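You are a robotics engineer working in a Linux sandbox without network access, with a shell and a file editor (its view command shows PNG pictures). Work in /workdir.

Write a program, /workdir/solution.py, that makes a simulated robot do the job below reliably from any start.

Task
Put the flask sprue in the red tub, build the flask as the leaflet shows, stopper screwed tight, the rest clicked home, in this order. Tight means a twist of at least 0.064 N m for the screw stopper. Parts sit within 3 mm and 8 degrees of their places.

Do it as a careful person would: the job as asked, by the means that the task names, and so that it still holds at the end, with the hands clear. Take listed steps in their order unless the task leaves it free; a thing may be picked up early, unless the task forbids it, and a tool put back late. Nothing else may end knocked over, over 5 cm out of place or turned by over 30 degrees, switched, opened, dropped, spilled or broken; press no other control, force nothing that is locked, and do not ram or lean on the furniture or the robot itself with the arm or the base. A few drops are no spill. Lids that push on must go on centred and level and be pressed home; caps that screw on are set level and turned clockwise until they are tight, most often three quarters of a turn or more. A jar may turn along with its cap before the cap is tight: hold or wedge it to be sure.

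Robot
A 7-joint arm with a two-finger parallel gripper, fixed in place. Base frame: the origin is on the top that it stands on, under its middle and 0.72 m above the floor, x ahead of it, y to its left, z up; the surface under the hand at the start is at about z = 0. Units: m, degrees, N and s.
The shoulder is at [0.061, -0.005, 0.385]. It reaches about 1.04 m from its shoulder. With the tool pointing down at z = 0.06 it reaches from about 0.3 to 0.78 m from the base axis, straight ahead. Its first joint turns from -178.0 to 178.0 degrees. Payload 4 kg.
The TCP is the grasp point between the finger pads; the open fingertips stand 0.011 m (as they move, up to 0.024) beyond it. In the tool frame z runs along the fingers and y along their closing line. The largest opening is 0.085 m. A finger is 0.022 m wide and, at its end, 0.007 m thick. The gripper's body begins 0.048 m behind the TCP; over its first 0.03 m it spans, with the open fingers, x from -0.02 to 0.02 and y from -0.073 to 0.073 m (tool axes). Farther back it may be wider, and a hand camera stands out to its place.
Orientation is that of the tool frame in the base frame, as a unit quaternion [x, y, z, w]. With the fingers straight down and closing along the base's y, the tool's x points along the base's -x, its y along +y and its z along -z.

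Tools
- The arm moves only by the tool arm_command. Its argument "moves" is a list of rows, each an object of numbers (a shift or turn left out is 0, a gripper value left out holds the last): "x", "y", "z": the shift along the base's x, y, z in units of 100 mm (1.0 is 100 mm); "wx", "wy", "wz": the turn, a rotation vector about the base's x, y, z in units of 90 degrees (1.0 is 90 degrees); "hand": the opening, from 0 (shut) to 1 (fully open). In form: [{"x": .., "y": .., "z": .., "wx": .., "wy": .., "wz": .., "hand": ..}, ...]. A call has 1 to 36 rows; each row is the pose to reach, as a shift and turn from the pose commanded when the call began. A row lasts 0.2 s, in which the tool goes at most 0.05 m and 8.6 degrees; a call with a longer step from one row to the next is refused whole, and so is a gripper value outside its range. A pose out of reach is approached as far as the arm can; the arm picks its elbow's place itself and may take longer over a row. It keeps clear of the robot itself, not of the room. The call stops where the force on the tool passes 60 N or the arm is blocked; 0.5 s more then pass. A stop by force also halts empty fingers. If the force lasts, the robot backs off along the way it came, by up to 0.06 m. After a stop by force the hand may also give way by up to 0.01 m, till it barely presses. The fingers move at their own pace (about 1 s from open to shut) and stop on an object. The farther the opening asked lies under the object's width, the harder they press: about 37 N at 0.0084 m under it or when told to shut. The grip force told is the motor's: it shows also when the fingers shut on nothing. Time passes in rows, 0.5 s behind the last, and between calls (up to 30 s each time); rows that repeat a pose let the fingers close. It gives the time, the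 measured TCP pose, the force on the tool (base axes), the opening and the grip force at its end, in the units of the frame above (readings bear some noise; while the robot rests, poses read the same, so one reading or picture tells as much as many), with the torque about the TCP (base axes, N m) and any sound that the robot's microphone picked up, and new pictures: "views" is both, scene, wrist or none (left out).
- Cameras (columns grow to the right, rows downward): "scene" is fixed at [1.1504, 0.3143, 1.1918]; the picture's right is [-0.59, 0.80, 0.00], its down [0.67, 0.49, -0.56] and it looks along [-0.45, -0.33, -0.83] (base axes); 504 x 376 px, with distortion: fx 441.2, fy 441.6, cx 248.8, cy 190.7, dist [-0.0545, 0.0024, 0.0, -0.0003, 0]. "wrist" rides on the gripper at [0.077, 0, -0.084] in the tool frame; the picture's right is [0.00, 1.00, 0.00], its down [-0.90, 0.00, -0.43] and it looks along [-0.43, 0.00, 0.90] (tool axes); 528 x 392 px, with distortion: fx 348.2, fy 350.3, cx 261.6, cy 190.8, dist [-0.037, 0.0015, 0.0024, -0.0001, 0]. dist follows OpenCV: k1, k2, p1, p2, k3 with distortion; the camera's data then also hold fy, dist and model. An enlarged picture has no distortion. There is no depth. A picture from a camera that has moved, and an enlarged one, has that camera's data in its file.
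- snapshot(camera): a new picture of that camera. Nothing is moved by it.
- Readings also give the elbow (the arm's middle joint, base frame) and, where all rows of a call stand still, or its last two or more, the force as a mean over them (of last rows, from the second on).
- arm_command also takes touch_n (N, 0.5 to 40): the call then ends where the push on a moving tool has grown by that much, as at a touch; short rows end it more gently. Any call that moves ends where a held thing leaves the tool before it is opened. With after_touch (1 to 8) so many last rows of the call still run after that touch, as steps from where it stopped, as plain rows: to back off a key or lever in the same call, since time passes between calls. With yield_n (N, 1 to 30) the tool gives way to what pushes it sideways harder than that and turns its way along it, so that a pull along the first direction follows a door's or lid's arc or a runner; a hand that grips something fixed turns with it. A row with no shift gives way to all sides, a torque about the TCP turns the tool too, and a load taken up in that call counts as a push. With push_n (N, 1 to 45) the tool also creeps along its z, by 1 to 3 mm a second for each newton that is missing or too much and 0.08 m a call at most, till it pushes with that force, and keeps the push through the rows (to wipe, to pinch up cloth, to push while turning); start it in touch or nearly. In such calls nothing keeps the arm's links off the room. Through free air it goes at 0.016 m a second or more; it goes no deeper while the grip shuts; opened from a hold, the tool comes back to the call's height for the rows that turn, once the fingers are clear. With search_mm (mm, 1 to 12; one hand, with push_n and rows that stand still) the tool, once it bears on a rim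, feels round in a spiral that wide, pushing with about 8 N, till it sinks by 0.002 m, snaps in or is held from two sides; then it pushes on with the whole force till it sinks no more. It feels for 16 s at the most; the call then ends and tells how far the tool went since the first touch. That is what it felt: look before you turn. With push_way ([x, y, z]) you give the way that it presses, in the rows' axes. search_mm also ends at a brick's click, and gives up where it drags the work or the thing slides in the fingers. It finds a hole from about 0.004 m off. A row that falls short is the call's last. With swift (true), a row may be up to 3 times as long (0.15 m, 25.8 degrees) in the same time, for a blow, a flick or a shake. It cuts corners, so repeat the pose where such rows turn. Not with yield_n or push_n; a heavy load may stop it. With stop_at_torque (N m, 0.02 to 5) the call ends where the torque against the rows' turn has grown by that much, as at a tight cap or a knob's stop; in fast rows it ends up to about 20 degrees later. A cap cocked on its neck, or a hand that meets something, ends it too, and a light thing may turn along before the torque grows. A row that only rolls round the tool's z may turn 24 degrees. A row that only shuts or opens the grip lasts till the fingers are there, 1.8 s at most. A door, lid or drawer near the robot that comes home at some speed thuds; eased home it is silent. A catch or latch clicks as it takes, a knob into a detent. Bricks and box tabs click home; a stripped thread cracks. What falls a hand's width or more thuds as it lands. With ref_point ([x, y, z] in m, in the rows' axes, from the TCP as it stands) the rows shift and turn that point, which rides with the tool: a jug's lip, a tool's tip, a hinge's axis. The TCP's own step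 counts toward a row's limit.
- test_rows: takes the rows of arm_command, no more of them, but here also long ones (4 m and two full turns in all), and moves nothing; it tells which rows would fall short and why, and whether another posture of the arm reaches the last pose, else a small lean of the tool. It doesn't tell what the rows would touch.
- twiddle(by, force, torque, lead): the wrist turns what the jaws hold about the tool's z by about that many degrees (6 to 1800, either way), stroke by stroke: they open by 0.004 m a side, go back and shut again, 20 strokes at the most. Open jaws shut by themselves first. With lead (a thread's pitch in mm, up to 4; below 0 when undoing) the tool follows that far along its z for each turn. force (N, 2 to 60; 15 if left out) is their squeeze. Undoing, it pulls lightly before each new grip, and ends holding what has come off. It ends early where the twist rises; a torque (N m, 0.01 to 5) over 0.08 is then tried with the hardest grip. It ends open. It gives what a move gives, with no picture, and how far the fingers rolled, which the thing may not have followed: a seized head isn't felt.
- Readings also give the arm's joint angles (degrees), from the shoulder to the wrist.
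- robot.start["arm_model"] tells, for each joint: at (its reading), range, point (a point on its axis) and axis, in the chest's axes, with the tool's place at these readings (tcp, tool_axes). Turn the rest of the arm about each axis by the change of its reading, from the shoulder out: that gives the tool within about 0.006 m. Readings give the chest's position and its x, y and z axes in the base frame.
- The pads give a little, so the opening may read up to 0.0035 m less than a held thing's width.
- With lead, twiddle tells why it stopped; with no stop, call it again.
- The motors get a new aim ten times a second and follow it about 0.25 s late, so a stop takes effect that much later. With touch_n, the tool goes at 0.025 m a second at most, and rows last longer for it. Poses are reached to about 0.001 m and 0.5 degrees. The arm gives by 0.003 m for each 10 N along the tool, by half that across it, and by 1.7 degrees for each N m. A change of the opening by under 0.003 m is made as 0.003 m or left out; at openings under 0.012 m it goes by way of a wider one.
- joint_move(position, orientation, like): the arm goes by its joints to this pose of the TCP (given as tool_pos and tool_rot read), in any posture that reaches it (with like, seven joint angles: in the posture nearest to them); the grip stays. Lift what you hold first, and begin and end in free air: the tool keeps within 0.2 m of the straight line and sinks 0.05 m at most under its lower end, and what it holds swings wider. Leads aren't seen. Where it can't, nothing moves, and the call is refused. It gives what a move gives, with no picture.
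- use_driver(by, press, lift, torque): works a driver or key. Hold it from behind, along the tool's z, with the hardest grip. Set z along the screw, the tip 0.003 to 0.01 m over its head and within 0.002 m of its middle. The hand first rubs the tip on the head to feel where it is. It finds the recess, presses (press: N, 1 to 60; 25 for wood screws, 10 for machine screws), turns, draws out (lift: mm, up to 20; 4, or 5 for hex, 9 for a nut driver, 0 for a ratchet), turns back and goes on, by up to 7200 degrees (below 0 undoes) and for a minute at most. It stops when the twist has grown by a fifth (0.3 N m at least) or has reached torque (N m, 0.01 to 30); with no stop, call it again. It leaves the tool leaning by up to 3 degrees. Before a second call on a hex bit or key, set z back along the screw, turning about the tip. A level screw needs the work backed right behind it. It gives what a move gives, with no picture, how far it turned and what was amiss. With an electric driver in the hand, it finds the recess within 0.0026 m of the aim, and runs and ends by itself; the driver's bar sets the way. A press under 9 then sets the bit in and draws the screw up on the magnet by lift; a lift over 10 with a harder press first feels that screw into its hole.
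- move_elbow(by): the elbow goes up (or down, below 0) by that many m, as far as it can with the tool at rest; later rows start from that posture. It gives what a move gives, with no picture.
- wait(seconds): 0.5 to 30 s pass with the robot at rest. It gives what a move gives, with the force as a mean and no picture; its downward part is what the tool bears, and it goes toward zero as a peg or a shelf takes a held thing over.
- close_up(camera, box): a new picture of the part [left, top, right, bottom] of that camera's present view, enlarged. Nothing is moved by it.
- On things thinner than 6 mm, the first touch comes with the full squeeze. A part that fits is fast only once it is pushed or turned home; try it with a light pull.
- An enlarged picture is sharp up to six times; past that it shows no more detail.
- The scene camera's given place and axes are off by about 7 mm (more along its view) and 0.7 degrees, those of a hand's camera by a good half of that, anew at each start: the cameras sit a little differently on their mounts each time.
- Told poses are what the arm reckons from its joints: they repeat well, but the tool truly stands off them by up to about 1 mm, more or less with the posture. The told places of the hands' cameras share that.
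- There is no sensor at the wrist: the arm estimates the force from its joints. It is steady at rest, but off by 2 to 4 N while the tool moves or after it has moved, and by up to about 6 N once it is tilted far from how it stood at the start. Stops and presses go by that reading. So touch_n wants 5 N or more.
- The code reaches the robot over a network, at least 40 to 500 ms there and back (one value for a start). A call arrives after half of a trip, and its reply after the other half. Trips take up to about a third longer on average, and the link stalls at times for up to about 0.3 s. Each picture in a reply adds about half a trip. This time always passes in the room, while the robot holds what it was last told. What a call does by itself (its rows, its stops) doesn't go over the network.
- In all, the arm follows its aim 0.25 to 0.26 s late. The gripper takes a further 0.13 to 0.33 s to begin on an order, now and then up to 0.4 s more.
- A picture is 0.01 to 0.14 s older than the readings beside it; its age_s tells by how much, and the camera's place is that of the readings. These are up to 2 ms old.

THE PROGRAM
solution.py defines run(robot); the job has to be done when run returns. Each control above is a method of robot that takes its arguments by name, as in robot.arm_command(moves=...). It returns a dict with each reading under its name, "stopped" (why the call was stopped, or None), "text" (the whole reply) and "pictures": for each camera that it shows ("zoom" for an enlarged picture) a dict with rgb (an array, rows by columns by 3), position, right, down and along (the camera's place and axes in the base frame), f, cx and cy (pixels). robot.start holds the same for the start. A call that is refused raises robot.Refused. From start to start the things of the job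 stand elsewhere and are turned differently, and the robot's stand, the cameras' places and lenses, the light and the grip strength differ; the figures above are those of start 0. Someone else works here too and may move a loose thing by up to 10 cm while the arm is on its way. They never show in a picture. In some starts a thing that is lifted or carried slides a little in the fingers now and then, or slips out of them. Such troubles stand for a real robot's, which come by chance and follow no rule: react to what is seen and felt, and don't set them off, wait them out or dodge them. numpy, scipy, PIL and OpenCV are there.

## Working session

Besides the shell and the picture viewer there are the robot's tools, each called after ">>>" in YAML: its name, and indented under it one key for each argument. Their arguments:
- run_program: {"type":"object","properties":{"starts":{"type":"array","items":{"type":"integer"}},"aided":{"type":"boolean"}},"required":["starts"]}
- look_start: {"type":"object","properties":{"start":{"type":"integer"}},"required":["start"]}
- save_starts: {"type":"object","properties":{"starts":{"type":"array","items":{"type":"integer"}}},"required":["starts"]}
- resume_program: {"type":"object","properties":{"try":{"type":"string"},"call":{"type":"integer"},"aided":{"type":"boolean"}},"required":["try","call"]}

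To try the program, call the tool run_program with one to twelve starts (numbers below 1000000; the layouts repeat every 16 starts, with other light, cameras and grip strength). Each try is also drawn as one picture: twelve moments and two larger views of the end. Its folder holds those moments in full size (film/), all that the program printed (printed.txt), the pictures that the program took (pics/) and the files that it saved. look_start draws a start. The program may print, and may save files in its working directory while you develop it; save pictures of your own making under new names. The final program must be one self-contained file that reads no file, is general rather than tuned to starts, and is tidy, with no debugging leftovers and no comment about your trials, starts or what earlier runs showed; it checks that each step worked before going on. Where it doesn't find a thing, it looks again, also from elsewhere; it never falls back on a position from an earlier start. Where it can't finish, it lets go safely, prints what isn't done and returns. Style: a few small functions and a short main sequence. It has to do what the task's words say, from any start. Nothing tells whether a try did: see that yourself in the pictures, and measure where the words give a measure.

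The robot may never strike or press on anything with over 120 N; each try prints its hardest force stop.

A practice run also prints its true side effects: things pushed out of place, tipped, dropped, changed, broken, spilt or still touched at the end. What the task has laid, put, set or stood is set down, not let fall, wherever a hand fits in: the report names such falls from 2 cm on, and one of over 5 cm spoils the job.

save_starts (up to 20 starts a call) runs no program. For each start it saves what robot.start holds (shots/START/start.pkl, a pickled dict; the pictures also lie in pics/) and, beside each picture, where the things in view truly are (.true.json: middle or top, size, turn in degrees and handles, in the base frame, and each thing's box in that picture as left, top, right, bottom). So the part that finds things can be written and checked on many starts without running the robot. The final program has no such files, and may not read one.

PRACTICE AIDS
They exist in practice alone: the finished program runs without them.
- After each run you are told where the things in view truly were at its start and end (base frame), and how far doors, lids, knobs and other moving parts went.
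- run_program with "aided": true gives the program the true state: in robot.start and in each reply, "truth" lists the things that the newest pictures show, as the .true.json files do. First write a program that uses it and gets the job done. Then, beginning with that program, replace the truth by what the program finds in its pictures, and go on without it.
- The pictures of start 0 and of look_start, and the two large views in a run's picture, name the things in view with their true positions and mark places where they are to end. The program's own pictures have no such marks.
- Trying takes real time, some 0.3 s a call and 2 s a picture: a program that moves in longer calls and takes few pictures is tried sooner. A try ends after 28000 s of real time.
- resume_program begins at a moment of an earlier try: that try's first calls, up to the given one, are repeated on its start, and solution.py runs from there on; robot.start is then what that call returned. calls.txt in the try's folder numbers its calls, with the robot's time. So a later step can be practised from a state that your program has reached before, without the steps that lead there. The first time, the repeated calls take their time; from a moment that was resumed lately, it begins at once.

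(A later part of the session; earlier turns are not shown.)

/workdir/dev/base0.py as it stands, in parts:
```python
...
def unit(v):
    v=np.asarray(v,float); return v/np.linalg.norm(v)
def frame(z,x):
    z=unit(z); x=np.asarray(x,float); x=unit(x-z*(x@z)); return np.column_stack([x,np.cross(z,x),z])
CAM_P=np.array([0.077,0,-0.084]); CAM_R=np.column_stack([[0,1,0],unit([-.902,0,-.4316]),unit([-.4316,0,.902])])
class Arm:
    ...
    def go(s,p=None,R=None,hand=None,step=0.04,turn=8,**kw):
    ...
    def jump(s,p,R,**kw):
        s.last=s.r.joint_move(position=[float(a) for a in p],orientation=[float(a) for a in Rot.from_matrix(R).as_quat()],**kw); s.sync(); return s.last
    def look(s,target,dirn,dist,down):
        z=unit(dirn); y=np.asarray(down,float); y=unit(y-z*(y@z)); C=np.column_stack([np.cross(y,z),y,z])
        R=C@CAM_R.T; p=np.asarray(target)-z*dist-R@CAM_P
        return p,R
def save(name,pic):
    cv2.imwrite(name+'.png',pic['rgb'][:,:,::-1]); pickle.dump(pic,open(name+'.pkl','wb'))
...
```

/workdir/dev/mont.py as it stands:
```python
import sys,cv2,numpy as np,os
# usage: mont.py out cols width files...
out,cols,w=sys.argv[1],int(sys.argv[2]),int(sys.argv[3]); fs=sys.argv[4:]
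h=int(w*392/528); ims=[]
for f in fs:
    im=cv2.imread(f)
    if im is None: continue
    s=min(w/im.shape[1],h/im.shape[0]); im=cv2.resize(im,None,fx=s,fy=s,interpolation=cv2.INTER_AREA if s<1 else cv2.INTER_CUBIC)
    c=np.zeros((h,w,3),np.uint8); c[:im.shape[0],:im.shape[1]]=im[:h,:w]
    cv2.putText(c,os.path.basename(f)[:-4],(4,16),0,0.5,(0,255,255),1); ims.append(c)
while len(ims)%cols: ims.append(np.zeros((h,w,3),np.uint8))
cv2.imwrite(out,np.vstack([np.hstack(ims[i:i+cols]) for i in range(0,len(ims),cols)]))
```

>>> run_program:
  starts: [3]
  aided: true

```text
start 3: the program ran to its end; ended at 36 s after 12 calls; force stops 0; side effects: fl shell/sprue is still touched; picture: runs/008_start3/film.png
truly, at the start (base frame, m): flask sprue middle [0.315, 0.23, 0.216], turned 165.0 degrees; red tub top [0.122, 0.333, 0.004], turned -172.0 degrees; flask foot middle [0.889, 0.233, 0.01], turned -28.0 degrees; liner cushion middle [0.612, 0.166, 0.01], turned -38.0 degrees; steel liner middle [0.665, 0.277, 0.085], turned 26.0 degrees; rubber collar middle [0.761, 0.139, 0.005], turned 116.0 degrees; tea strainer middle [0.752, 0.385, 0.019], turned -53.0 degrees; stopper spring middle [0.208, 0.386, 0.01], turned 33.0 degrees; inner cup middle [0.425, 0.472, 0.015], turned 139.0 degrees; small flask shell middle [0.298, 0.234, 0.098], turned 165.0 degrees; neck gasket middle [0.2, 0.507, 0.004], turned 56.0 degrees; screw stopper middle [0.091, 0.483, 0.013], turned 146.0 degrees; pouring button middle [0.41, 0.163, 0.008], turned -16.0 degrees; flask cup middle [0.269, 0.387, 0.026], turned 94.0 degrees; leaflet middle [0.453, 0.011, 0.133], turned -178.0 degrees
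truly, at the end (base frame, m): flask sprue middle [0.315, 0.23, 0.23], turned 173.0 degrees; red tub top [0.122, 0.333, 0.004], turned -172.0 degrees; flask foot middle [0.889, 0.233, 0.01], turned -28.0 degrees; liner cushion middle [0.612, 0.166, 0.01], turned -38.0 degrees; steel liner middle [0.665, 0.277, 0.085], turned 26.0 degrees; rubber collar middle [0.761, 0.139, 0.005], turned 116.0 degrees; tea strainer middle [0.752, 0.385, 0.019], turned -53.0 degrees; stopper spring middle [0.208, 0.386, 0.01], turned 33.0 degrees; inner cup middle [0.425, 0.472, 0.015], turned 139.0 degrees; small flask shell middle [0.297, 0.232, 0.111], turned 173.0 degrees; neck gasket middle [0.2, 0.507, 0.004], turned 56.0 degrees; screw stopper middle [0.091, 0.483, 0.013], turned 146.0 degrees; flask cup middle [0.269, 0.387, 0.026], turned 94.0 degrees; leaflet middle [0.453, 0.011, 0.133], turned -178.0 degrees; red tub middle [0.122, 0.333, 0.023], turned -172.0 degrees
close [0.3151, 0.2295, 0.2076] F [-0.1, -1.2, 0.8] T [0.43, -0.17, 0.24] w 0.0084  ([0.315, 0.23, 0.216], 165.0, 0) ([0.298, 0.235, 0.098], 165.0, 0)
push [0.3153, 0.2295, 0.2076] F [-3.8, -4.7, 21.2] T [0.35, -0.11, 0.24] w 0.0084  ([0.315, 0.23, 0.216], 165.0, 0) ([0.298, 0.235, 0.098], 165.0, 0)
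tw10 [0.3165, 0.2303, 0.2068] F [-0.9, -3.0, 16.7] T [0.13, -0.09, 0.01] w 0.0084  ([0.316, 0.231, 0.216], 167.0, 0) ([0.299, 0.235, 0.098], 167.0, 0)
tw20 [0.3169, 0.2316, 0.2069] F [-0.6, -1.2, 17.0] T [0.21, -0.05, -0.01] w 0.0088  ([0.317, 0.232, 0.216], 175.0, 0) ([0.3, 0.234, 0.098], 175.0, 0)
tw30 [0.3164, 0.2317, 0.2069] F [0.4, 0.5, 15.9] T [0.34, -0.01, -0.16] w 0.0088  ([0.317, 0.232, 0.216], -175.0, 0) ([0.299, 0.231, 0.098], -176.0, 0)
tw40 [0.3163, 0.2313, 0.2068] F [1.1, -0.1, 16.3] T [0.28, 0.14, -0.05] w 0.0088  ([0.316, 0.232, 0.216], -165.0, 0) ([0.299, 0.228, 0.098], -165.0, 0)
tw60 [0.3163, 0.2314, 0.2067] F [0.3, -0.1, 15.5] T [0.12, -0.08, -0.09] w 0.0088  ([0.316, 0.232, 0.216], -145.0, 0) ([0.302, 0.222, 0.098], -146.0, 0)
tw0 [0.3163, 0.2316, 0.2058] F [0.0, -1.3, 13.7] T [0.41, -0.07, 0.06] w 0.0084  ([0.316, 0.232, 0.216], 173.0, 0) ([0.299, 0.234, 0.098], 173.0, 0)
lift [0.3149, 0.2301, 0.2198] F [0.8, -1.3, -2.4] T [0.41, 0.08, -0.05] w 0.0084  ([0.315, 0.231, 0.23], 173.0, 0) ([0.297, 0.233, 0.111], 173.0, 0)
```

```bash
cd /workdir
cat >> dev/base0.py <<'E'
def zoom(robot,a,name,pt,size):
    pos=a.p+a.R@CAM_P; C=a.R@CAM_R; q=C.T@(np.asarray(pt)-pos)
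    u,v=262+349*q[0]/q[2],191+349*q[1]/q[2]; h=max(33,349*size/2/q[2])
    box=[int(u-h*4/3),int(v-h),int(u+h*4/3),int(v+h)]
    box=[max(0,box[0]),max(0,box[1]),min(528,box[2]),min(392,box[3])]
    r=robot.close_up(camera='wrist',box=box); pic=r['pictures']['zoom']; pic['tool_pos']=r['tool_pos']; pic['tool_rot']=r['tool_rot']; pic['q']=r['joint angles']; save(name,pic)
def hz(deg): return np.array([np.cos(np.radians(deg)),np.sin(np.radians(deg)),0])
E
cat dev/base0.py - > solution.py <<'E'
def run(robot):
    a=Arm(robot)
    T={t['name']:np.array(t.get('centre',t.get('top'))) for t in robot.start['truth']}
    S={t['name']:max(t['size']) for t in robot.start['truth']}
    c=np.array([0.595,0.056,0]); 
    c=np.array([0.628,-0.148,0.0])
    a.jump([c[0],c[1],0.3],frame([0,0,-1],hz(0)))
    k=0
    for z,yaws in ((0.3,(-130,-45,45,130)),(0.12,(90,0,-90))):
        for y in yaws:
            a.go(R=frame([0,0,-1],hz((y+np.degrees(np.arctan2(a.R[1,0],a.R[0,0])))/2)))
            a.go([c[0],c[1],z],frame([0,0,-1],hz(y)))
            zoom(robot,a,f'cal{k}',c,0.2); k+=1
    a.go([c[0],c[1],0.3])
    for n in T:
        if n in('leaflet','red tub','flask sprue'): continue
        c=T[n]; u=unit([c[0],c[1],0])
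        for k,(el,dist) in enumerate(((80,0.42 if c[2]>0.05 else 0.25),(40,0.45 if c[2]>0.05 else 0.33))):
            for az in ((-90,-60,-30,0) if k else (0,40,-40)):
                u=hz(az); d=u*np.cos(np.radians(el))+[0,0,-np.sin(np.radians(el))]
                p,R=a.look(c,d,dist,-u)
                try:
                    a.jump(p+[0,0,max(0,0.33-p[2])],R); a.go(p); zoom(robot,a,n.replace(' ','_')+str(k),c,S[n]*1.4); a.go(p+[0,0,max(0,0.33-p[2])]); break
                except robot.Refused as e: print(n,k,az,str(e)[:60])
E
python3 - <<'E'
import pickle,numpy as np,cv2
for i in (13,):
    s=pickle.load(open(f'/workdir/shots/{i}/start.pkl','rb')); p=s['pictures']['scene']
    u,v=(1335-907)/1.8,397/1.8
    n=cv2.undistortPoints(np.array([[[u,v]]]),np.array([[p['f'],0,p['cx']],[0,p['fy'],p['cy']],[0,0,1]]),p['dist'])[0,0]
    d=p['right']*n[0]+p['down']*n[1]+p['along']; print(p['position']-d*(p['position'][2]-0.004)/d[2])
E
```

```text
[ 0.59382392 -0.14188842  0.004     ]
```

```bash
cd /workdir && python3 - <<'E'
import pickle,numpy as np,cv2
px={0:(427,384),1:(1338,383),2:(387,1025),3:(1413,1015),4:(417,347),5:(1403,328),6:(418,1066),7:(1355,1011),8:(398,393),9:(1324,402),10:(389,1047),11:(1273,1075),12:(367,359),13:(1335,397),14:(361,1079),15:(1288,1050)}
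for i,(u,v) in px.items():
    s=pickle.load(open(f'/workdir/shots/{i}/start.pkl','rb')); p=s['pictures']['scene']
    u,v=(u%907)/1.8,(v%677)/1.8
    n=cv2.undistortPoints(np.array([[[u,v]]]),np.array([[p['f'],0,p['cx']],[0,p['fy'],p['cy']],[0,0,1]]),p['dist'])[0,0]
    d=p['right']*n[0]+p['down']*n[1]+p['along']; c=p['position']-d*(p['position'][2]-0.004)/d[2]
    w=s['pictures']['wrist']; R=__import__('scipy.spatial.transform',fromlist=['x']).Rotation.from_quat(s['tool_rot']).as_matrix()
    print(i,c.round(3),np.hypot(c[0]-0.06,c[1]).round(3),'cam',(R.T@(w['position']-s['tool_pos'])).round(4),(R.T@w['along']).round(3),w['f'],w['rgb'].shape,p['f'],p['rgb'].shape,s['grip_width'],s['arm_model']['point'][0],s['chest position'])
E
sed -i 's/c=np.array(\[0.628,-0.148,0.0\])/c=np.array([0.596,-0.138,0.0])/' solution.py
```

```text
0 [ 0.602 -0.136  0.004] 0.559 cam [ 0.0776  0.0001 -0.0845] [-0.432 -0.     0.902] 348.2 (392, 528, 3) 441.2 (376, 504, 3) 0.0851 [0.06, 0.0, -0.1283] [0.0001, 0.0, 0.3848]
1 [ 0.594 -0.131  0.004] 0.549 cam [ 0.0766 -0.0002 -0.0847] [-0.43  -0.001  0.903] 348.2 (392, 528, 3) 324.7 (376, 504, 3) 0.0853 [0.06, 0.0, -0.1283] [-0.0002, -0.0001, 0.3848]
2 [0.489 0.257 0.004] 0.5 cam [ 0.0771  0.0003 -0.0848] [-0.43  -0.001  0.903] 348.2 (392, 528, 3) 347.2 (376, 504, 3) 0.0851 [0.06, 0.0, -0.1283] [-0.0001, -0.0, 0.3847]
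3 [0.49  0.275 0.004] 0.51 cam [ 0.0765  0.0001 -0.0843] [-0.43  -0.     0.903] 348.2 (392, 528, 3) 385.8 (376, 504, 3) 0.0851 [0.06, 0.0, -0.1283] [-0.0002, -0.0002, 0.3849]
4 [ 0.603 -0.147  0.004] 0.563 cam [ 0.0771 -0.0004 -0.0846] [-0.432  0.     0.902] 348.2 (392, 528, 3) 308.4 (376, 504, 3) 0.0853 [0.06, 0.0, -0.1283] [-0.0001, -0.0001, 0.3847]
5 [ 0.331 -0.107  0.004] 0.291 cam [ 0.0768  0.0004 -0.0846] [-0.432  0.001  0.902] 348.2 (392, 528, 3) 476.9 (376, 504, 3) 0.0853 [0.06, 0.0, -0.1283] [-0.0, 0.0, 0.3849]
6 [ 0.594 -0.142  0.004] 0.553 cam [ 0.0777 -0.0004 -0.0838] [-0.431  0.001  0.902] 348.2 (392, 528, 3) 476.9 (376, 504, 3) 0.0852 [0.06, 0.0, -0.1283] [0.0, -0.0001, 0.385]
7 [ 0.6   -0.148  0.004] 0.56 cam [ 0.0769  0.0006 -0.0847] [-0.429 -0.001  0.903] 348.2 (392, 528, 3) 468.1 (376, 504, 3) 0.0853 [0.06, 0.0, -0.1283] [0.0001, 0.0001, 0.3847]
8 [ 0.603 -0.133  0.004] 0.56 cam [ 0.0771  0.0005 -0.0846] [-0.431 -0.001  0.903] 348.2 (392, 528, 3) 476.9 (376, 504, 3) 0.0853 [0.06, 0.0, -0.1283] [0.0, 0.0, 0.3848]
9 [ 0.351 -0.505  0.004] 0.583 cam [ 0.0769 -0.0004 -0.0844] [-0.429 -0.     0.903] 348.2 (392, 528, 3) 476.9 (376, 504, 3) 0.0852 [0.06, 0.0, -0.1283] [0.0001, 0.0, 0.385]
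10 [ 0.597 -0.153  0.004] 0.559 cam [ 0.0763  0.0003 -0.0847] [-0.43  -0.     0.903] 348.2 (392, 528, 3) 341.7 (376, 504, 3) 0.0853 [0.06, 0.0, -0.1283] [0.0, 0.0001, 0.3848]
11 [ 0.337 -0.532  0.004] 0.6 cam [ 0.0762 -0.0003 -0.0848] [-0.431 -0.     0.902] 348.2 (392, 528, 3) 455.1 (376, 504, 3) 0.0851 [0.06, 0.0, -0.1283] [0.0002, -0.0001, 0.3847]
12 [0.394 0.465 0.004] 0.572 cam [ 0.0771  0.0001 -0.0848] [-0.429 -0.     0.903] 348.2 (392, 528, 3) 476.9 (376, 504, 3) 0.0853 [0.06, 0.0, -0.1283] [-0.0002, -0.0, 0.3849]
13 [ 0.594 -0.142  0.004] 0.552 cam [ 0.0769  0.0006 -0.0847] [-0.429 -0.001  0.903] 348.2 (392, 528, 3) 358.1 (376, 504, 3) 0.0851 [0.06, 0.0, -0.1283] [0.0001, -0.0001, 0.3849]
14 [0.601 0.252 0.004] 0.597 cam [ 0.0765  0.0003 -0.0844] [-0.43  -0.001  0.903] 348.2 (392, 528, 3) 400.5 (376, 504, 3) 0.0851 [0.06, 0.0, -0.1283] [-0.0, -0.0002, 0.3849]
15 [ 0.58  -0.144  0.004] 0.539 cam [ 0.0765  0.0004 -0.0849] [-0.43  -0.001  0.903] 348.2 (392, 528, 3) 360.2 (376, 504, 3) 0.0853 [0.06, 0.0, -0.1283] [0.0, -0.0001, 0.3848]
```

>>> run_program:
  starts: [0]
  aided: true

```text
start 0: the program crashed; ended at 14 s after 4 calls; force stops 0; side effects: none; picture: runs/009_start0/film.png
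truly, at the start (base frame, m): flask sprue middle [0.507, -0.244, 0.048], turned 65.0 degrees; red tub top [0.209, -0.212, 0.004], turned -75.0 degrees; flask foot middle [0.717, 0.038, 0.01], turned -177.0 degrees; liner cushion middle [0.833, -0.027, 0.01], turned -122.0 degrees; steel liner middle [0.784, -0.129, 0.085], turned -139.0 degrees; rubber collar middle [0.932, -0.174, 0.005], turned -71.0 degrees; tea strainer middle [0.947, -0.012, 0.019], turned 34.0 degrees; stopper spring middle [0.376, 0.076, 0.01], turned 92.0 degrees; inner cup middle [0.527, -0.236, 0.015], turned 42.0 degrees; small flask shell middle [0.406, -0.18, 0.04], turned 65.0 degrees; neck gasket middle [0.431, 0.073, 0.004], turned -121.0 degrees; screw stopper middle [0.622, -0.043, 0.013], turned -175.0 degrees; pouring button middle [0.506, -0.023, 0.008], turned 57.0 degrees; flask cup middle [0.389, -0.042, 0.026], turned -74.0 degrees; leaflet middle [0.634, -0.417, 0.133], turned 178.0 degrees
truly, at the end (base frame, m): flask sprue middle [0.507, -0.244, 0.048], turned 65.0 degrees; red tub top [0.209, -0.212, 0.004], turned -75.0 degrees; flask foot middle [0.717, 0.038, 0.01], turned -177.0 degrees; liner cushion middle [0.833, -0.027, 0.01], turned -122.0 degrees; steel liner middle [0.784, -0.129, 0.085], turned -139.0 degrees; rubber collar middle [0.932, -0.174, 0.005], turned -71.0 degrees; tea strainer middle [0.947, -0.012, 0.019], turned 34.0 degrees; stopper spring middle [0.376, 0.076, 0.01], turned 92.0 degrees; inner cup middle [0.527, -0.236, 0.015], turned 42.0 degrees; small flask shell middle [0.406, -0.18, 0.04], turned 65.0 degrees; neck gasket middle [0.431, 0.073, 0.004], turned -121.0 degrees; screw stopper middle [0.622, -0.043, 0.013], turned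 -175.0 degrees; pouring button middle [0.506, -0.023, 0.008], turned 57.0 degrees; flask cup middle [0.389, -0.042, 0.026], turned -74.0 degrees; leaflet middle [0.634, -0.417, 0.133], turned 178.0 degrees
Traceback (most recent call last):
  File "solution.py", line 60, in run
    zoom(robot,a,f'cal{k}',c,0.2); k+=1
    ~~~~^^^^^^^^^^^^^^^^^^^^^^^^^
  File "solution.py", line 46, in zoom
    r=robot.close_up(camera='wrist',box=box); pic=r['pictures']['zoom']; pic['tool_pos']=r['tool_pos']; pic['tool_rot']=r['tool_rot']; pic['q']=r['joint angles']; save(name,pic)
                                                                                         ~^^^^^^^^^^^^
KeyError: 'tool_pos'
```

```bash
cd /workdir && sed -i "s/pic\['tool_pos'\]=r\['tool_pos'\]; pic\['tool_rot'\]=r\['tool_rot'\]; pic\['q'\]=r\['joint angles'\]/pic['tool_pos']=a.last['tool_pos']; pic['tool_rot']=a.last['tool_rot']; pic['q']=a.last['joint angles']; pic['cmd']=(a.p,a.R)/" solution.py dev/base0.py
```

```text
(no output)
```

>>> run_program:
  starts: [0]
  aided: true

```text
start 0: the program ran to its end; ended at 370 s after 127 calls; force stops 0; side effects: none; picture: runs/010_start0/film.png
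truly, at the start (base frame, m): flask sprue middle [0.507, -0.244, 0.048], turned 65.0 degrees; red tub top [0.209, -0.212, 0.004], turned -75.0 degrees; flask foot middle [0.717, 0.038, 0.01], turned -177.0 degrees; liner cushion middle [0.833, -0.027, 0.01], turned -122.0 degrees; steel liner middle [0.784, -0.129, 0.085], turned -139.0 degrees; rubber collar middle [0.932, -0.174, 0.005], turned -71.0 degrees; tea strainer middle [0.947, -0.012, 0.019], turned 34.0 degrees; stopper spring middle [0.376, 0.076, 0.01], turned 92.0 degrees; inner cup middle [0.527, -0.236, 0.015], turned 42.0 degrees; small flask shell middle [0.406, -0.18, 0.04], turned 65.0 degrees; neck gasket middle [0.431, 0.073, 0.004], turned -121.0 degrees; screw stopper middle [0.622, -0.043, 0.013], turned -175.0 degrees; pouring button middle [0.506, -0.023, 0.008], turned 57.0 degrees; flask cup middle [0.389, -0.042, 0.026], turned -74.0 degrees; leaflet middle [0.634, -0.417, 0.133], turned 178.0 degrees
truly, at the end (base frame, m): flask sprue middle [0.507, -0.244, 0.048], turned 65.0 degrees; red tub top [0.209, -0.212, 0.004], turned -75.0 degrees; flask foot middle [0.717, 0.038, 0.01], turned -177.0 degrees; liner cushion middle [0.833, -0.027, 0.01], turned -122.0 degrees; steel liner middle [0.784, -0.129, 0.085], turned -139.0 degrees; rubber collar middle [0.932, -0.174, 0.005], turned -71.0 degrees; tea strainer middle [0.947, -0.012, 0.019], turned 34.0 degrees; stopper spring middle [0.376, 0.076, 0.01], turned 92.0 degrees; inner cup middle [0.527, -0.236, 0.015], turned 42.0 degrees; small flask shell middle [0.406, -0.18, 0.04], turned 65.0 degrees; neck gasket middle [0.431, 0.073, 0.004], turned -121.0 degrees; screw stopper middle [0.622, -0.043, 0.013], turned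 -175.0 degrees; pouring button middle [0.506, -0.023, 0.008], turned 57.0 degrees; flask cup middle [0.389, -0.042, 0.026], turned -74.0 degrees
flask foot 1 -90 it found no way there; nothing moved
liner cushion 1 -90 it found no way there; nothing moved
steel liner 1 -90 it found no way there; nothing moved
rubber collar 1 -90 it found no way there; nothing moved
tea strainer 1 -90 it found no way there; nothing moved
tea strainer 1 -60 it found no way there; nothing moved
stopper spring 0 0 it found no way there; nothing moved
flask cup 0 0 it found no way there; nothing moved
```

```bash
cd /workdir; d=$(ls -d runs/* | tail -1); ls $d; python3 dev/mont.py tmp/a.png 4 400 $d/cal*.png
```

```text
cal0.pkl
cal0.png
cal1.pkl
cal1.png
cal2.pkl
cal2.png
cal3.pkl
cal3.png
cal4.pkl
cal4.png
cal5.pkl
cal5.png
cal6.pkl
cal6.png
calls.txt
film
film.png
flask_cup0.pkl
flask_cup0.png
flask_cup1.pkl
flask_cup1.png
flask_foot0.pkl
flask_foot0.png
flask_foot1.pkl
flask_foot1.png
inner_cup0.pkl
inner_cup0.png
inner_cup1.pkl
inner_cup1.png
liner_cushion0.pkl
liner_cushion0.png
liner_cushion1.pkl
liner_cushion1.png
neck_gasket0.pkl
neck_gasket0.png
neck_gasket1.pkl
neck_gasket1.png
pics
pouring_button0.pkl
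pouring_button0.png
pouring_button1.pkl
pouring_button1.png
printed.txt
rubber_collar0.pkl
rubber_collar0.png
rubber_collar1.pkl
rubber_collar1.png
screw_stopper0.pkl
screw_stopper0.png
screw_stopper1.pkl
screw_stopper1.png
small_flask_shell0.pkl
small_flask_shell0.png
small_flask_shell1.pkl
small_flask_shell1.png
solution.py
steel_liner0.pkl
steel_liner0.png
steel_liner1.pkl
steel_liner1.png
stopper_spring0.pkl
stopper_spring0.png
stopper_spring1.pkl
stopper_spring1.png
tea_strainer0.pkl
tea_strainer0.png
tea_strainer1.pkl
tea_strainer1.png
```

View /workdir/tmp/a.png

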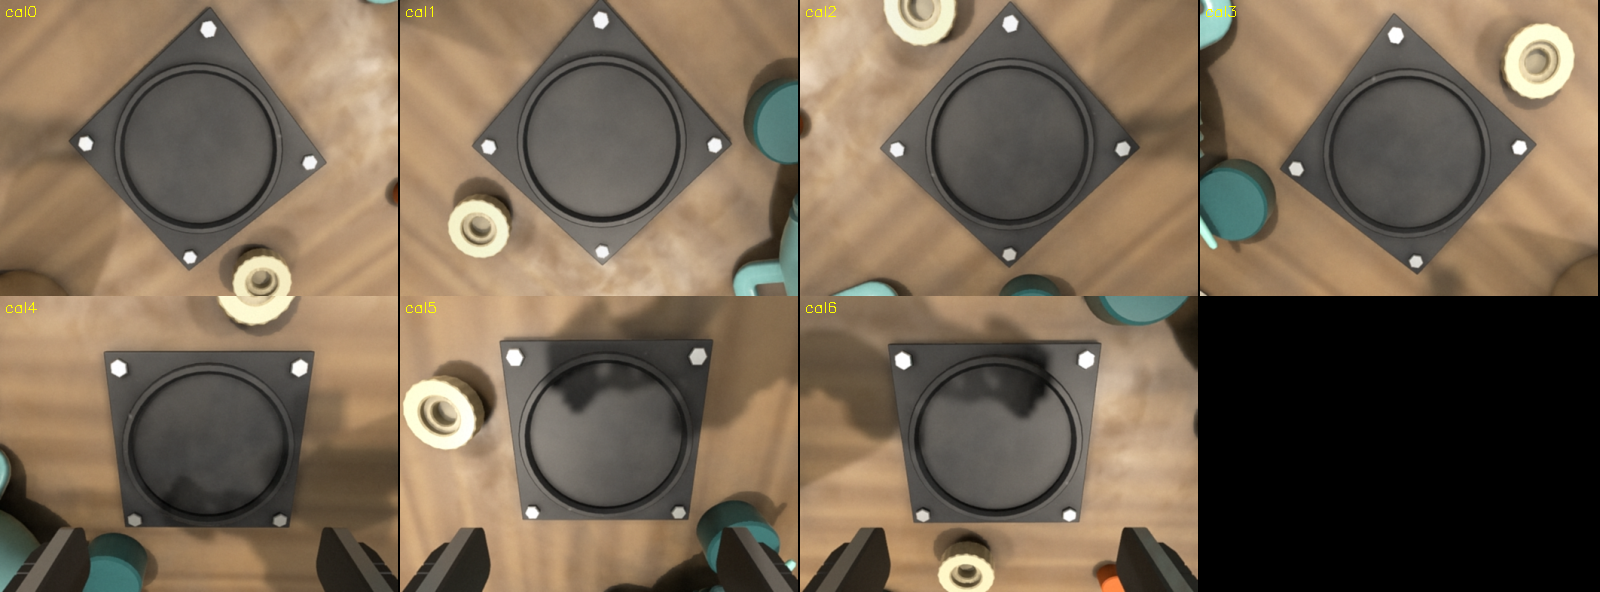

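```bash
cd /workdir && cat > dev/cal0.py <<'E'
import pickle,numpy as np,cv2,sys
from scipy.optimize import least_squares
from scipy.spatial.transform import Rotation as Rot
d='runs/010_start0/'
def cam(p,c):
    C=np.column_stack([p['right'],p['down'],p['along']]); u,_,vt=np.linalg.svd(C); C=u@vt
    return p['position']+C@c[:3], C@Rot.from_rotvec(c[3:6]).as_matrix()
def proj(p,c,X):
    o,C=cam(p,c); q=(np.atleast_2d(X)-o)@C
    f=p['f']*(1+(c[6] if len(c)>6 else 0))
    return np.column_stack([p['cx']+f*q[:,0]/q[:,2],p['cy']+f*q[:,1]/q[:,2]])
def bolts(x,y,z,yaw,h):
    a=yaw+np.pi/4+np.arange(4)*np.pi/2
    return np.column_stack([x+h*np.sqrt(2)*np.cos(a),y+h*np.sqrt(2)*np.sin(a),np.full(4,z)])
if __name__=='__main__':
    P=[pickle.load(open(d+f'cal{k}.pkl','rb')) for k in range(7)]
    obs=[]
    for p in P:
        g=p['rgb'].astype(float).mean(2); o=[]
        for uv in proj(p,np.zeros(6),bolts(0.596,-0.138,0.008,0,0.053)):
            m=(p['rgb'].min(2)>115)&(np.ptp(p['rgb'].astype(int),axis=2)<35)
            n,l,st,ce=cv2.connectedComponentsWithStats(m.astype(np.uint8))
            k=[i for i in range(1,n) if 80<st[i,4]<700]; k=min(k,key=lambda i:np.linalg.norm(ce[i]-uv))
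            u,v=np.round(ce[k]).astype(int); w=g[v-18:v+19,u-18:u+19]; top=np.median(g[l==k]); bg=np.median(w[w<top*0.6]) 
            mm=cv2.dilate((l==k).astype(np.uint8),np.ones((5,5)))[v-18:v+19,u-18:u+19]
            wt=np.clip((w-bg-0.3*(top-bg))/(0.4*(top-bg)),0,1)*mm; yy,xx=np.mgrid[-18:19,-18:19]
            o.append([u+(wt*xx).sum()/wt.sum(),v+(wt*yy).sum()/wt.sum()])
        obs.append(np.array(o)); print(p['q'],p['tool_pos'],p['f'])
    for nf in (6,7):
      for use in (range(7),range(4),[0,3,4,6],[4,5,6]):
        def res(x): return np.concatenate([(proj(P[k],x[5:],bolts(*x[:5]))-obs[k]).ravel() for k in use]+[x[5:8]/0.004*0.2,x[8:11]/0.007*0.2])
        s=least_squares(res,np.r_[0.596,-0.138,0.008,0,0.053,np.zeros(nf)],x_scale=0.001)
        print(np.round(s.x*1000,2),'rms',np.sqrt(np.mean(s.fun**2)).round(2))
        if nf==6 and use==range(7): np.save('tmp/c0.npy',s.x); print(np.round(s.fun[:56].reshape(7,8),1))
E
python3 dev/cal0.py
```

```text
[-16.9, 37.9, -4.4, 72.2, 3.0, 69.8, -117.8] [0.5961, -0.1375, 0.3] 733.5
[-27.9, 40.6, -25.9, 71.4, 17.5, 71.8, -42.9] [0.5965, -0.1376, 0.3001] 733.5
[-37.2, 45.8, -46.7, 71.1, 32.5, 76.1, 37.3] [0.5957, -0.1385, 0.2999] 733.5
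[-42.9, 53.2, -65.5, 70.7, 47.1, 83.3, 113.1] [0.5958, -0.1381, 0.3001] 733.5
[-39.4, 62.5, -49.4, 81.5, 50.9, 59.7, 69.5] [0.5963, -0.1381, 0.1201] 416.3
[-30.4, 55.4, -29.2, 82.1, 31.0, 50.7, -8.1] [0.596, -0.1378, 0.1205] 416.3
[-18.5, 51.8, -7.4, 82.5, 8.3, 46.5, -81.9] [0.5963, -0.1373, 0.1195] 416.3
[ 600.73 -139.8    51.16   35.19   51.56   -3.26   17.59  -28.39   -2.18
    9.3   -30.93] rms 5.01
[[-2.4 -3.9 -4.2 -1.5 -1.8  0.4 -0.1 -2.5]
 [ 0.2 -4.1 16.4 32.8 -3.5 -2.8 -1.1 -1.5]
 [ 0.9 -0.8  2.1 -3.7 -0.4 -4.6 -1.7 -2.4]
 [-3.1 -0.8  0.   0.9  1.1 -2.4 -1.5 -3.5]
 [ 1.7  1.9  2.2  0.9  1.2  0.3  0.5  0.7]
 [ 0.7 -1.4 -0.1 -1.  -0.2 -0.4  0.6 -0.1]
 [-1.9 -0.4 -2.2  0.2 -1.6  1.  -1.5 -0.1]]
[ 602.22 -140.43  -47.55   16.63   61.06   -5.14  -58.8   -10.63 -115.6
    7.29  -14.63] rms 6.01
[ 6.0014e+02 -1.3982e+02  2.1560e+01  7.5600e+00  5.3170e+01 -5.8000e-01
  6.3200e+00 -7.4900e+00  1.3600e+00 -6.7900e+00 -3.1100e+00] rms 0.27
[ 6.0004e+02 -1.3978e+02  1.2870e+01  7.0500e+00  5.3610e+01 -8.8000e-01
  2.4300e+00 -1.3100e+00 -1.3000e-01 -5.4100e+00 -2.1500e+00] rms 0.13
[ 600.79 -139.83   50.96   34.58   52.39   -3.25   15.9   -27.08  -10.65
    9.01  -30.28  -22.23] rms 5.0
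[ 602.25 -140.44  -46.89   16.52   61.47   -5.01  -58.55  -10.61 -117.52
    6.96  -14.6    -9.  ] rms 6.01
[ 6.0015e+02 -1.3982e+02  2.1570e+01  7.4800e+00  5.3220e+01 -5.8000e-01
  6.2200e+00 -7.4200e+00  8.5000e-01 -6.8300e+00 -3.0500e+00 -1.3800e+00] rms 0.27
[ 6.0003e+02 -1.3978e+02  1.2880e+01  7.0500e+00  5.3600e+01 -8.8000e-01
  2.4300e+00 -1.3100e+00 -1.5000e-01 -5.4100e+00 -2.1500e+00  1.2000e-01] rms 0.13
```

```bash
cd /workdir && python3 - <<'E'
s=open('dev/cal0.py').read()
i=s.index('    for nf in (6,7):')
s=s[:i]+'''    for nf in (6,7):
      for use in ([0,2,3,4,5,6],[0,2,3],[4,5,6]):
       for zfix in (0.008,):
        def res(x): return np.concatenate([(proj(P[k],x[5:],bolts(*x[:5]))-obs[k]).ravel() for k in use]+[x[5:8]/0.004*0.05,x[8:11]/0.007*0.05,[(x[2]-zfix)*1e4]])
        s=least_squares(res,np.r_[0.596,-0.138,0.008,0,0.053,np.zeros(nf)],x_scale=0.001)
        print(np.round(s.x*1000,2).tolist(),'rms',np.sqrt(np.mean(s.fun**2)).round(2))
        if nf==6 and len(use)==6: np.save('tmp/c0.npy',s.x); print(np.round(s.fun[:48].reshape(6,8),1))
'''
open('dev/cal0.py','w').write(s)
E
python3 dev/cal0.py | tail -12
```

```text
[600.19, -139.69, 8.0, 24.75, 53.16, -1.88, 0.49, 4.76, 1.15, 0.81, -18.57] rms 0.27
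[[ 0.4  0.1  0.5  0.2  0.5  0.1  0.4  0.1]
 [-0.   0.1 -0.1  0.1  0.   0.2  0.2  0.1]
 [-0.5 -0.2 -0.5 -0.1 -0.5 -0.3 -0.4 -0.3]
 [ 0.2  0.   0.3 -0.   0.4  0.1  0.2 -0.1]
 [ 0.3 -0.4  0.2 -0.   0.3  0.1  0.1 -0.1]
 [-0.4 -0.1 -0.4  0.2 -0.6  0.2 -0.5  0.1]]
[600.35, -140.0, 8.0, -35.83, 54.72, 2.41, 3.79, -6.01, 2.64, -24.48, 36.43] rms 0.17
[600.39, -139.98, 8.0, 4.21, 58.29, -0.65, 1.72, -15.01, -0.07, -6.87, 0.34] rms 0.12
[600.2, -139.7, 8.0, 24.29, 53.25, -1.85, 0.33, 4.87, 0.36, 0.59, -18.15, -2.14] rms 0.27
[600.36, -140.0, 8.0, -35.71, 54.9, 2.4, 4.02, -5.95, 2.42, -24.5, 36.3, -3.66] rms 0.17
[600.39, -139.98, 8.0, 4.21, 58.28, -0.65, 1.71, -15.03, -0.1, -6.87, 0.34, 0.18] rms 0.12
```

```bash
cd /workdir && d=runs/010_start0; python3 dev/mont.py tmp/a.png 4 480 $d/*[a-km-z]1.png $d/*[ae]l1.png $d/*ll1.png $d/steel_liner0.png 2>/dev/null; python3 dev/mont.py tmp/a.png 4 480 $(ls $d/*1.png | grep -v cal1) 
```

```text
(no output)
```

View /workdir/tmp/a.png

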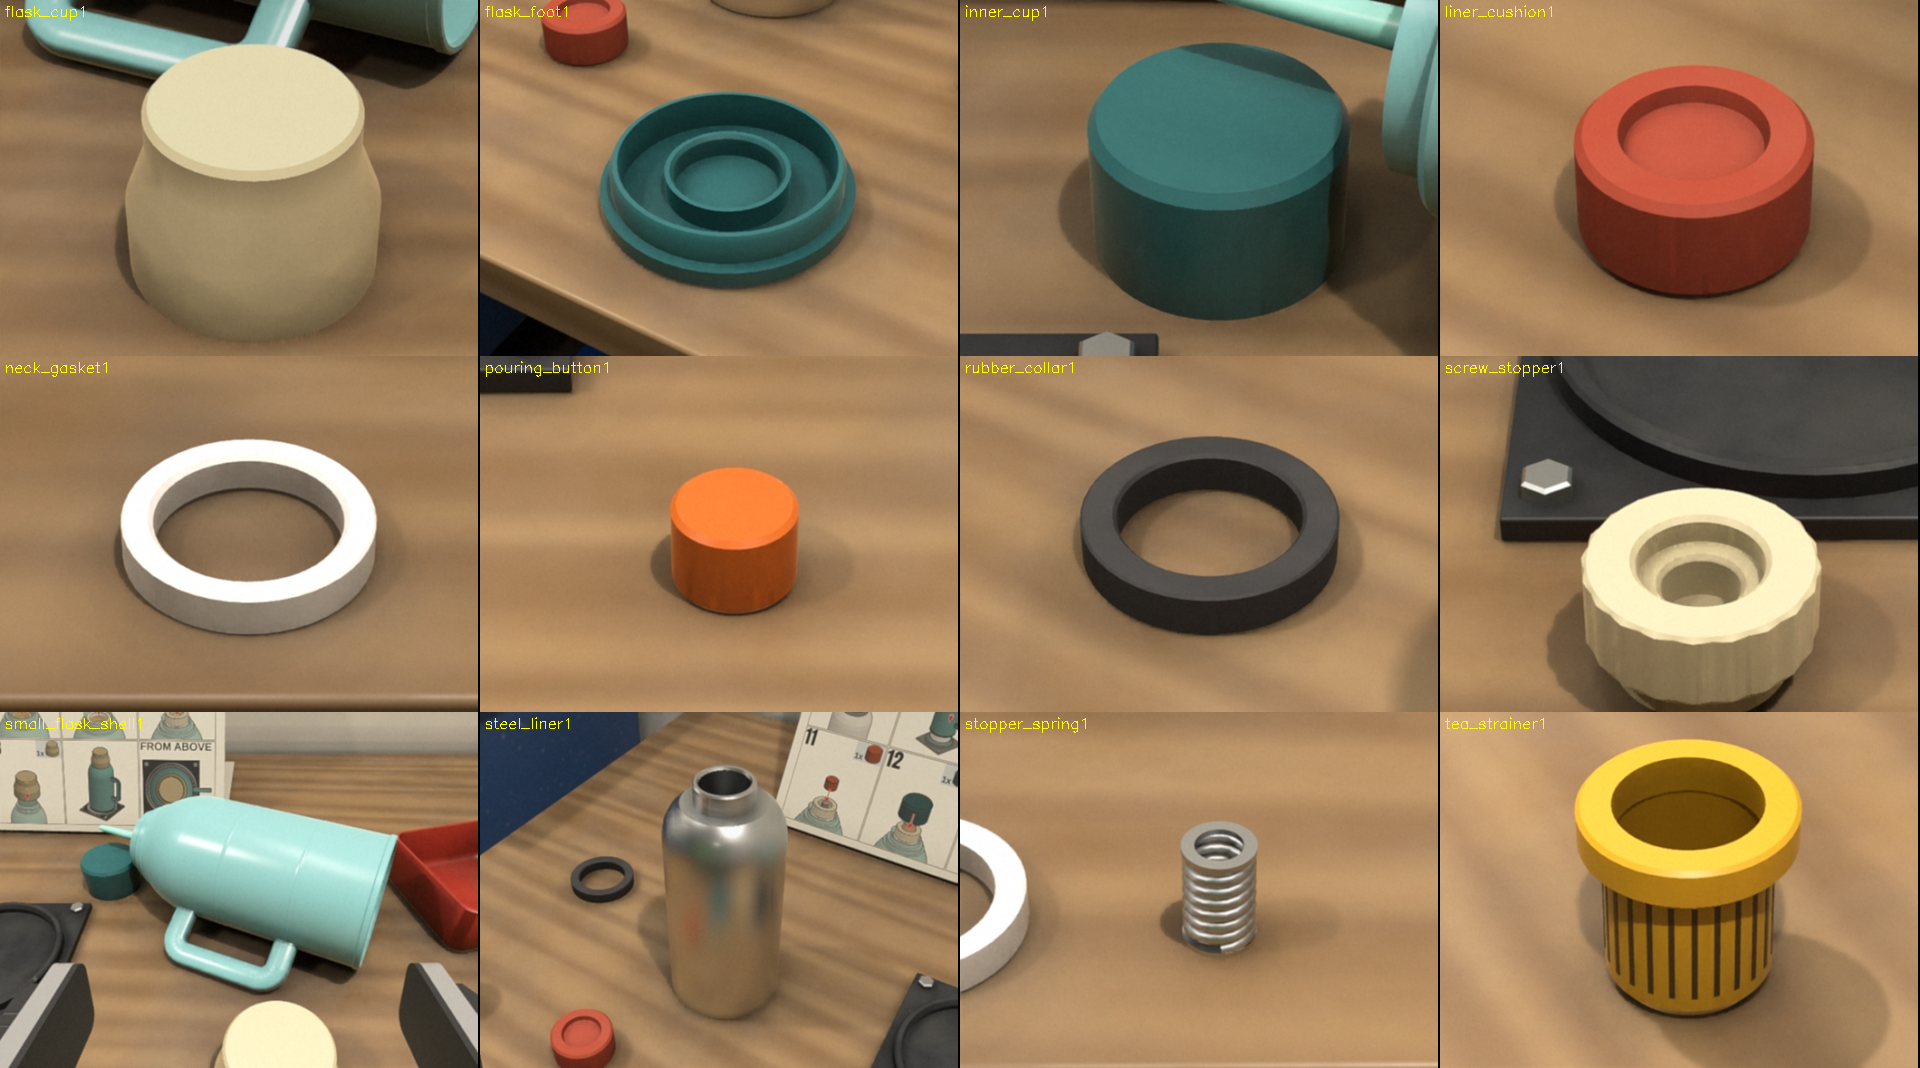

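```bash
cd /workdir && sed -i 's/\[x\[5:8\]\/0.004\*0.05,x\[8:11\]\/0.007\*0.05,/[x[5:8]\/0.004*0.4,x[8:11]\/0.007*0.4,/' dev/cal0.py && python3 dev/cal0.py | tail -12 | head -1 && cat > dev/prof.py <<'E'
import sys; sys.path.insert(0,'dev')
from cal0 import *
import json
from scipy.ndimage import map_coordinates
from scipy.optimize import minimize
c=np.load('tmp/c0.npy')[5:]
T={t['name']:t for t in json.load(open('shots/0/pics/000_scene.true.json'))['things']}
def grads(p,s=1.0):
    g=cv2.GaussianBlur(np.sqrt(p['rgb'].astype(np.float32)),(0,0),s); return cv2.Sobel(g,-1,1,0)/8,cv2.Sobel(g,-1,0,1)/8
A=np.linspace(0,2*np.pi,96,endpoint=False)
def sc(p,G,x,y,r,z):
    X=np.column_stack([x+r*np.cos(A),y+r*np.sin(A),np.full(len(A),z)]); uv=proj(p,c,X).astype(np.float32)
    t=np.roll(uv,-1,0)-np.roll(uv,1,0); t/=np.linalg.norm(t,axis=1)[:,None]+1e-9
    gx=cv2.remap(G[0],uv[None],None,cv2.INTER_LINEAR)[0]; gy=cv2.remap(G[1],uv[None],None,cv2.INTER_LINEAR)[0]
    s=np.linalg.norm(gx*t[:,1:]-gy*t[:,:1],axis=1); return np.mean(s/(s+0.3))
if __name__=='__main__':
  for n,r0 in (('flask foot',.0435),('liner cushion',.012),('steel liner',.016),('rubber collar',.027),('tea strainer',.013),('stopper spring',.0065),('inner cup',.0235),('neck gasket',.022),('screw stopper',.012),('pouring button',.01),('flask cup',.026)):
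    t=T[n]; H=t['size'][2]; R=t['size'][0]/2; out=[]
    for k in (0,1):
        p=pickle.load(open(d+n.replace(' ','_')+f'{k}.pkl','rb')); G=grads(p,1.5)
        best=max((sc(p,G,t['centre'][0]+dx,t['centre'][1]+dy,r0+dr,H),dx,dy,dr) for dx in np.arange(-.003,.0031,.0005) for dy in np.arange(-.003,.0031,.0005) for dr in (-.001,-.0005,0,.0005,.001))
        G=grads(p,0.8)
        s=minimize(lambda v:-sc(p,G,t['centre'][0]+v[0]/1e3,t['centre'][1]+v[1]/1e3,r0+v[2]/1e3,H),np.array(best[1:])*1e3,method='Nelder-Mead',options=dict(initial_simplex=np.array(best[1:])*1e3+np.r_[np.zeros((1,3)),np.eye(3)*.2]))
        x,y=np.array(t['centre'][:2])+s.x[:2]/1e3
        rs=np.arange(0.002,R+0.002,0.0002); zs=np.arange(max(-0.002,H-0.055),H+0.0021,0.00025)
        M=np.array([[sc(p,G,x,y,r,z) for r in rs] for z in zs])
        from scipy.ndimage import maximum_filter
        pk=np.argwhere((M==maximum_filter(M,(7,5)))); pk=sorted(pk,key=lambda q:-M[tuple(q)])[:(6 if k==0 else 11)]
        print(n,k,s.x[:2].round(1),'r',round(r0*1e3+s.x[2],2),' '.join('(%.1f,%.1f:%d)'%(rs[j]*1e3,zs[i]*1e3,M[i,j]*100) for i,j in pk))
E
python3 dev/prof.py
```

```text
[600.16, -139.76, 8.0, 7.87, 53.18, -0.64, 0.47, 4.68, 1.17, -6.42, -3.31] rms 0.28
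flask foot 0 [-1.2 -0.5] r 42.06 (21.4,21.0:85) (20.6,10.0:77) (42.0,20.2:77) (19.8,14.0:76) (22.8,14.8:73) (43.0,17.2:73)
flask foot 1 [ 0.3 -1. ] r 43.25 (41.4,20.2:85) (24.2,14.2:83) (21.8,11.5:76) (43.2,20.0:76) (22.8,2.5:71) (22.0,14.2:66) (17.6,7.5:63) (23.0,15.3:62) (48.0,-1.0:62) (41.2,4.5:61) (49.0,8.2:59)
liner cushion 0 [0.6 0.2] r 12.89 (12.8,20.0:83) (12.0,17.0:79) (19.0,19.8:76) (20.4,18.0:76) (20.2,15.3:58) (20.6,5.8:37)
liner cushion 1 [ 0.5 -0.7] r 12.95 (20.6,18.5:72) (13.0,20.0:66) (19.0,20.0:62) (11.8,17.2:48) (20.2,0.3:45) (20.4,1.5:45) (18.0,16.0:40) (15.8,14.0:39) (22.4,3.5:39) (2.0,2.0:38) (18.2,-2.0:36)
steel liner 0 [ 0.9 -0.1] r 16.11 (16.2,168.8:92) (27.2,155.3:90) (17.2,162.8:83) (15.2,152.0:83) (14.6,155.8:83) (18.0,168.8:81)
steel liner 1 [0.1 0.9] r 14.81 (14.8,169.0:90) (2.4,158.5:81) (2.0,160.3:81) (16.0,167.5:80) (16.6,171.0:79) (19.0,169.5:72) (2.0,138.5:72) (4.2,140.8:61) (18.6,150.3:60) (19.2,166.3:59) (2.0,129.5:59)
rubber collar 0 [0.7 0. ] r 26.98 (27.0,10.0:77) (19.2,10.8:76) (19.2,2.8:75) (18.8,5.0:75) (20.0,11.8:74) (19.8,8.0:68)
rubber collar 1 [ 0.9 -0.8] r 27.01 (27.0,10.0:82) (19.4,9.8:79) (27.0,1.0:54) (18.6,2.0:54) (28.4,2.5:51) (14.6,5.2:50) (23.4,6.2:47) (17.0,3.3:43) (24.6,-2.0:37) (23.8,-2.0:37) (16.2,6.5:37)
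tea strainer 0 [1.  0.6] r 12.89 (12.8,37.0:89) (18.2,37.0:83) (19.0,36.0:75) (18.2,38.8:73) (19.2,33.0:71) (12.4,32.5:59)
tea strainer 1 [ 1.7 -0.3] r 12.91 (13.0,37.0:91) (19.2,36.2:79) (18.2,37.0:65) (14.4,1.7:65) (2.6,11.8:62) (12.4,-0.5:61) (12.2,30.0:55) (19.0,29.8:53) (8.6,33.2:53) (2.2,8.0:53) (12.4,3.3:52)
stopper spring 0 [0.7 0.2] r 6.6 (4.2,19.8:91) (6.6,20.0:88) (3.4,9.0:79) (7.0,14.2:77) (3.8,12.8:76) (3.6,14.0:75)
stopper spring 1 [-0.2 -0.5] r 6.55 (4.2,20.0:80) (6.6,20.0:77) (3.2,21.0:76) (2.4,11.0:75) (3.4,19.0:74) (3.2,20.0:74) (2.6,19.8:74) (2.4,8.5:74) (2.2,6.0:73) (3.6,4.5:73) (2.2,3.3:73)
inner cup 0 [0.7 0.1] r 23.18 (23.2,30.0:75) (24.8,28.0:72) (24.8,24.2:61) (25.4,12.0:36) (25.2,7.8:36) (25.2,5.8:35)
inner cup 1 [-0.1 -0.9] r 23.18 (23.2,30.0:70) (25.2,27.8:65) (24.8,-0.2:45) (23.4,-1.8:38) (22.4,25.0:37) (2.8,8.2:34) (2.0,4.8:31) (25.0,22.8:28) (3.8,3.0:27) (4.4,2.5:25) (25.2,20.5:24)
neck gasket 0 [ 1.3 -0.3] r 21.69 (16.4,4.5:90) (21.6,8.2:85) (15.0,0.7:39) (14.8,2.5:38) (10.2,7.8:18) (10.6,4.2:18)
neck gasket 1 [ 0.4 -0.5] r 21.95 (16.4,7.5:90) (22.0,8.0:89) (16.0,2.0:57) (15.2,1.5:55) (22.0,1.3:55) (13.0,4.2:55) (17.2,8.5:55) (23.2,1.7:53) (19.4,-2.0:51) (19.0,5.0:48) (17.8,-0.8:40)
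screw stopper 0 [ 1.  -0.3] r 12.42 (8.0,19.5:77) (20.0,25.0:77) (20.8,23.8:74) (12.4,25.0:72) (11.4,24.0:68) (7.6,16.5:62)
screw stopper 1 [ 0.5 -0.2] r 11.38 (20.8,25.2:86) (11.4,25.0:82) (20.0,26.0:72) (12.4,26.0:66) (9.0,22.8:63) (6.6,20.2:62) (7.4,21.2:55) (2.0,16.5:53) (20.8,11.5:52) (7.4,24.0:46) (5.0,21.8:43)
pouring button 0 [ 0.7 -0.6] r 10.03 (10.0,16.0:83) (11.0,14.5:75) (10.8,10.8:68) (11.4,6.5:67) (11.6,9.8:63) (12.4,-0.2:53)
pouring button 1 [-0.1 -0.5] r 11.03 (11.0,16.0:77) (10.0,17.0:57) (10.8,0.7:53) (9.4,-0.8:48) (8.2,-2.0:39) (2.0,8.0:35) (2.0,5.5:33) (5.2,10.8:30) (4.6,10.2:29) (3.4,4.2:29) (4.0,3.8:28)
flask cup 0 [0.5 1.1] r 27.25 (28.8,47.2:76) (27.2,49.5:75) (27.2,52.2:71) (34.6,23.2:52) (34.8,19.3:50) (35.0,18.0:50)
flask cup 1 [-0.2 -0.9] r 27.09 (28.8,50.2:79) (27.0,52.0:72) (2.6,27.8:45) (31.8,48.5:35) (32.6,48.0:34) (2.2,24.5:34) (34.8,0.5:33) (34.8,46.5:32) (34.0,46.8:32) (3.2,23.8:31) (34.8,21.5:27)
```

```bash
cd /workdir && cat > tmp/t.py <<'E'
import sys; sys.path.insert(0,'dev')
src=open('dev/cal0.py').read(); src=src[:src.index('    for nf in (6,7):')].replace("; print(p['q'],p['tool_pos'],p['f'])","")
exec(src)
import copy
CP=np.array([0.0767,0,-0.0846]); al=np.array([-.4298,0,.9029]); CR=np.column_stack([[0,1,0],np.cross(al,[0,1,0]),al])
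def R(a,d): return Rot.from_euler(a,d,degrees=True).as_matrix()
for mode in ('cam','tool','cmd','avg'):
    Q=[]
    for p in P:
        q=dict(p)
        if mode in('tool','cmd'):
            o,T=(np.array(p['tool_pos']),Rot.from_quat(p['tool_rot']).as_matrix()) if mode=='tool' else p['cmd']
            q['position']=o+T@CP; C=T@CR; q['right'],q['down'],q['along']=C.T
        Q.append(q)
    use=[0,2,3,4,5,6]
    def res(x): return np.concatenate([(proj(Q[k],x[5:],bolts(*x[:5]))-obs[k]).ravel() for k in use]+[x[5:8]/0.004*0.1,x[8:11]/0.007*0.1,[(x[2]-0.008)*1e4]])
    s=least_squares(res,np.r_[0.596,-0.138,0.008,0,0.053,np.zeros(6)],x_scale=0.001)
    print(mode,np.round(s.x*1000,2).tolist(),'rms',np.sqrt(np.mean(s.fun[:48]**2)).round(2))
E
python3 tmp/t.py
```

```text
cam [600.17, -139.74, 8.0, 12.91, 53.17, -1.0, 0.48, 4.74, 1.2, -4.28, -7.88] rms 0.29
tool [600.04, -139.66, 8.0, -8.17, 53.05, 0.39, 0.73, 5.3, 2.88, -11.95, 9.2] rms 0.32
cmd [599.99, -139.99, 8.0, 5.04, 53.0, -0.31, 0.31, 5.6, 0.96, -7.19, -3.34] rms 0.64
avg [600.17, -139.74, 8.0, 12.91, 53.17, -1.0, 0.48, 4.74, 1.2, -4.28, -7.88] rms 0.29
```

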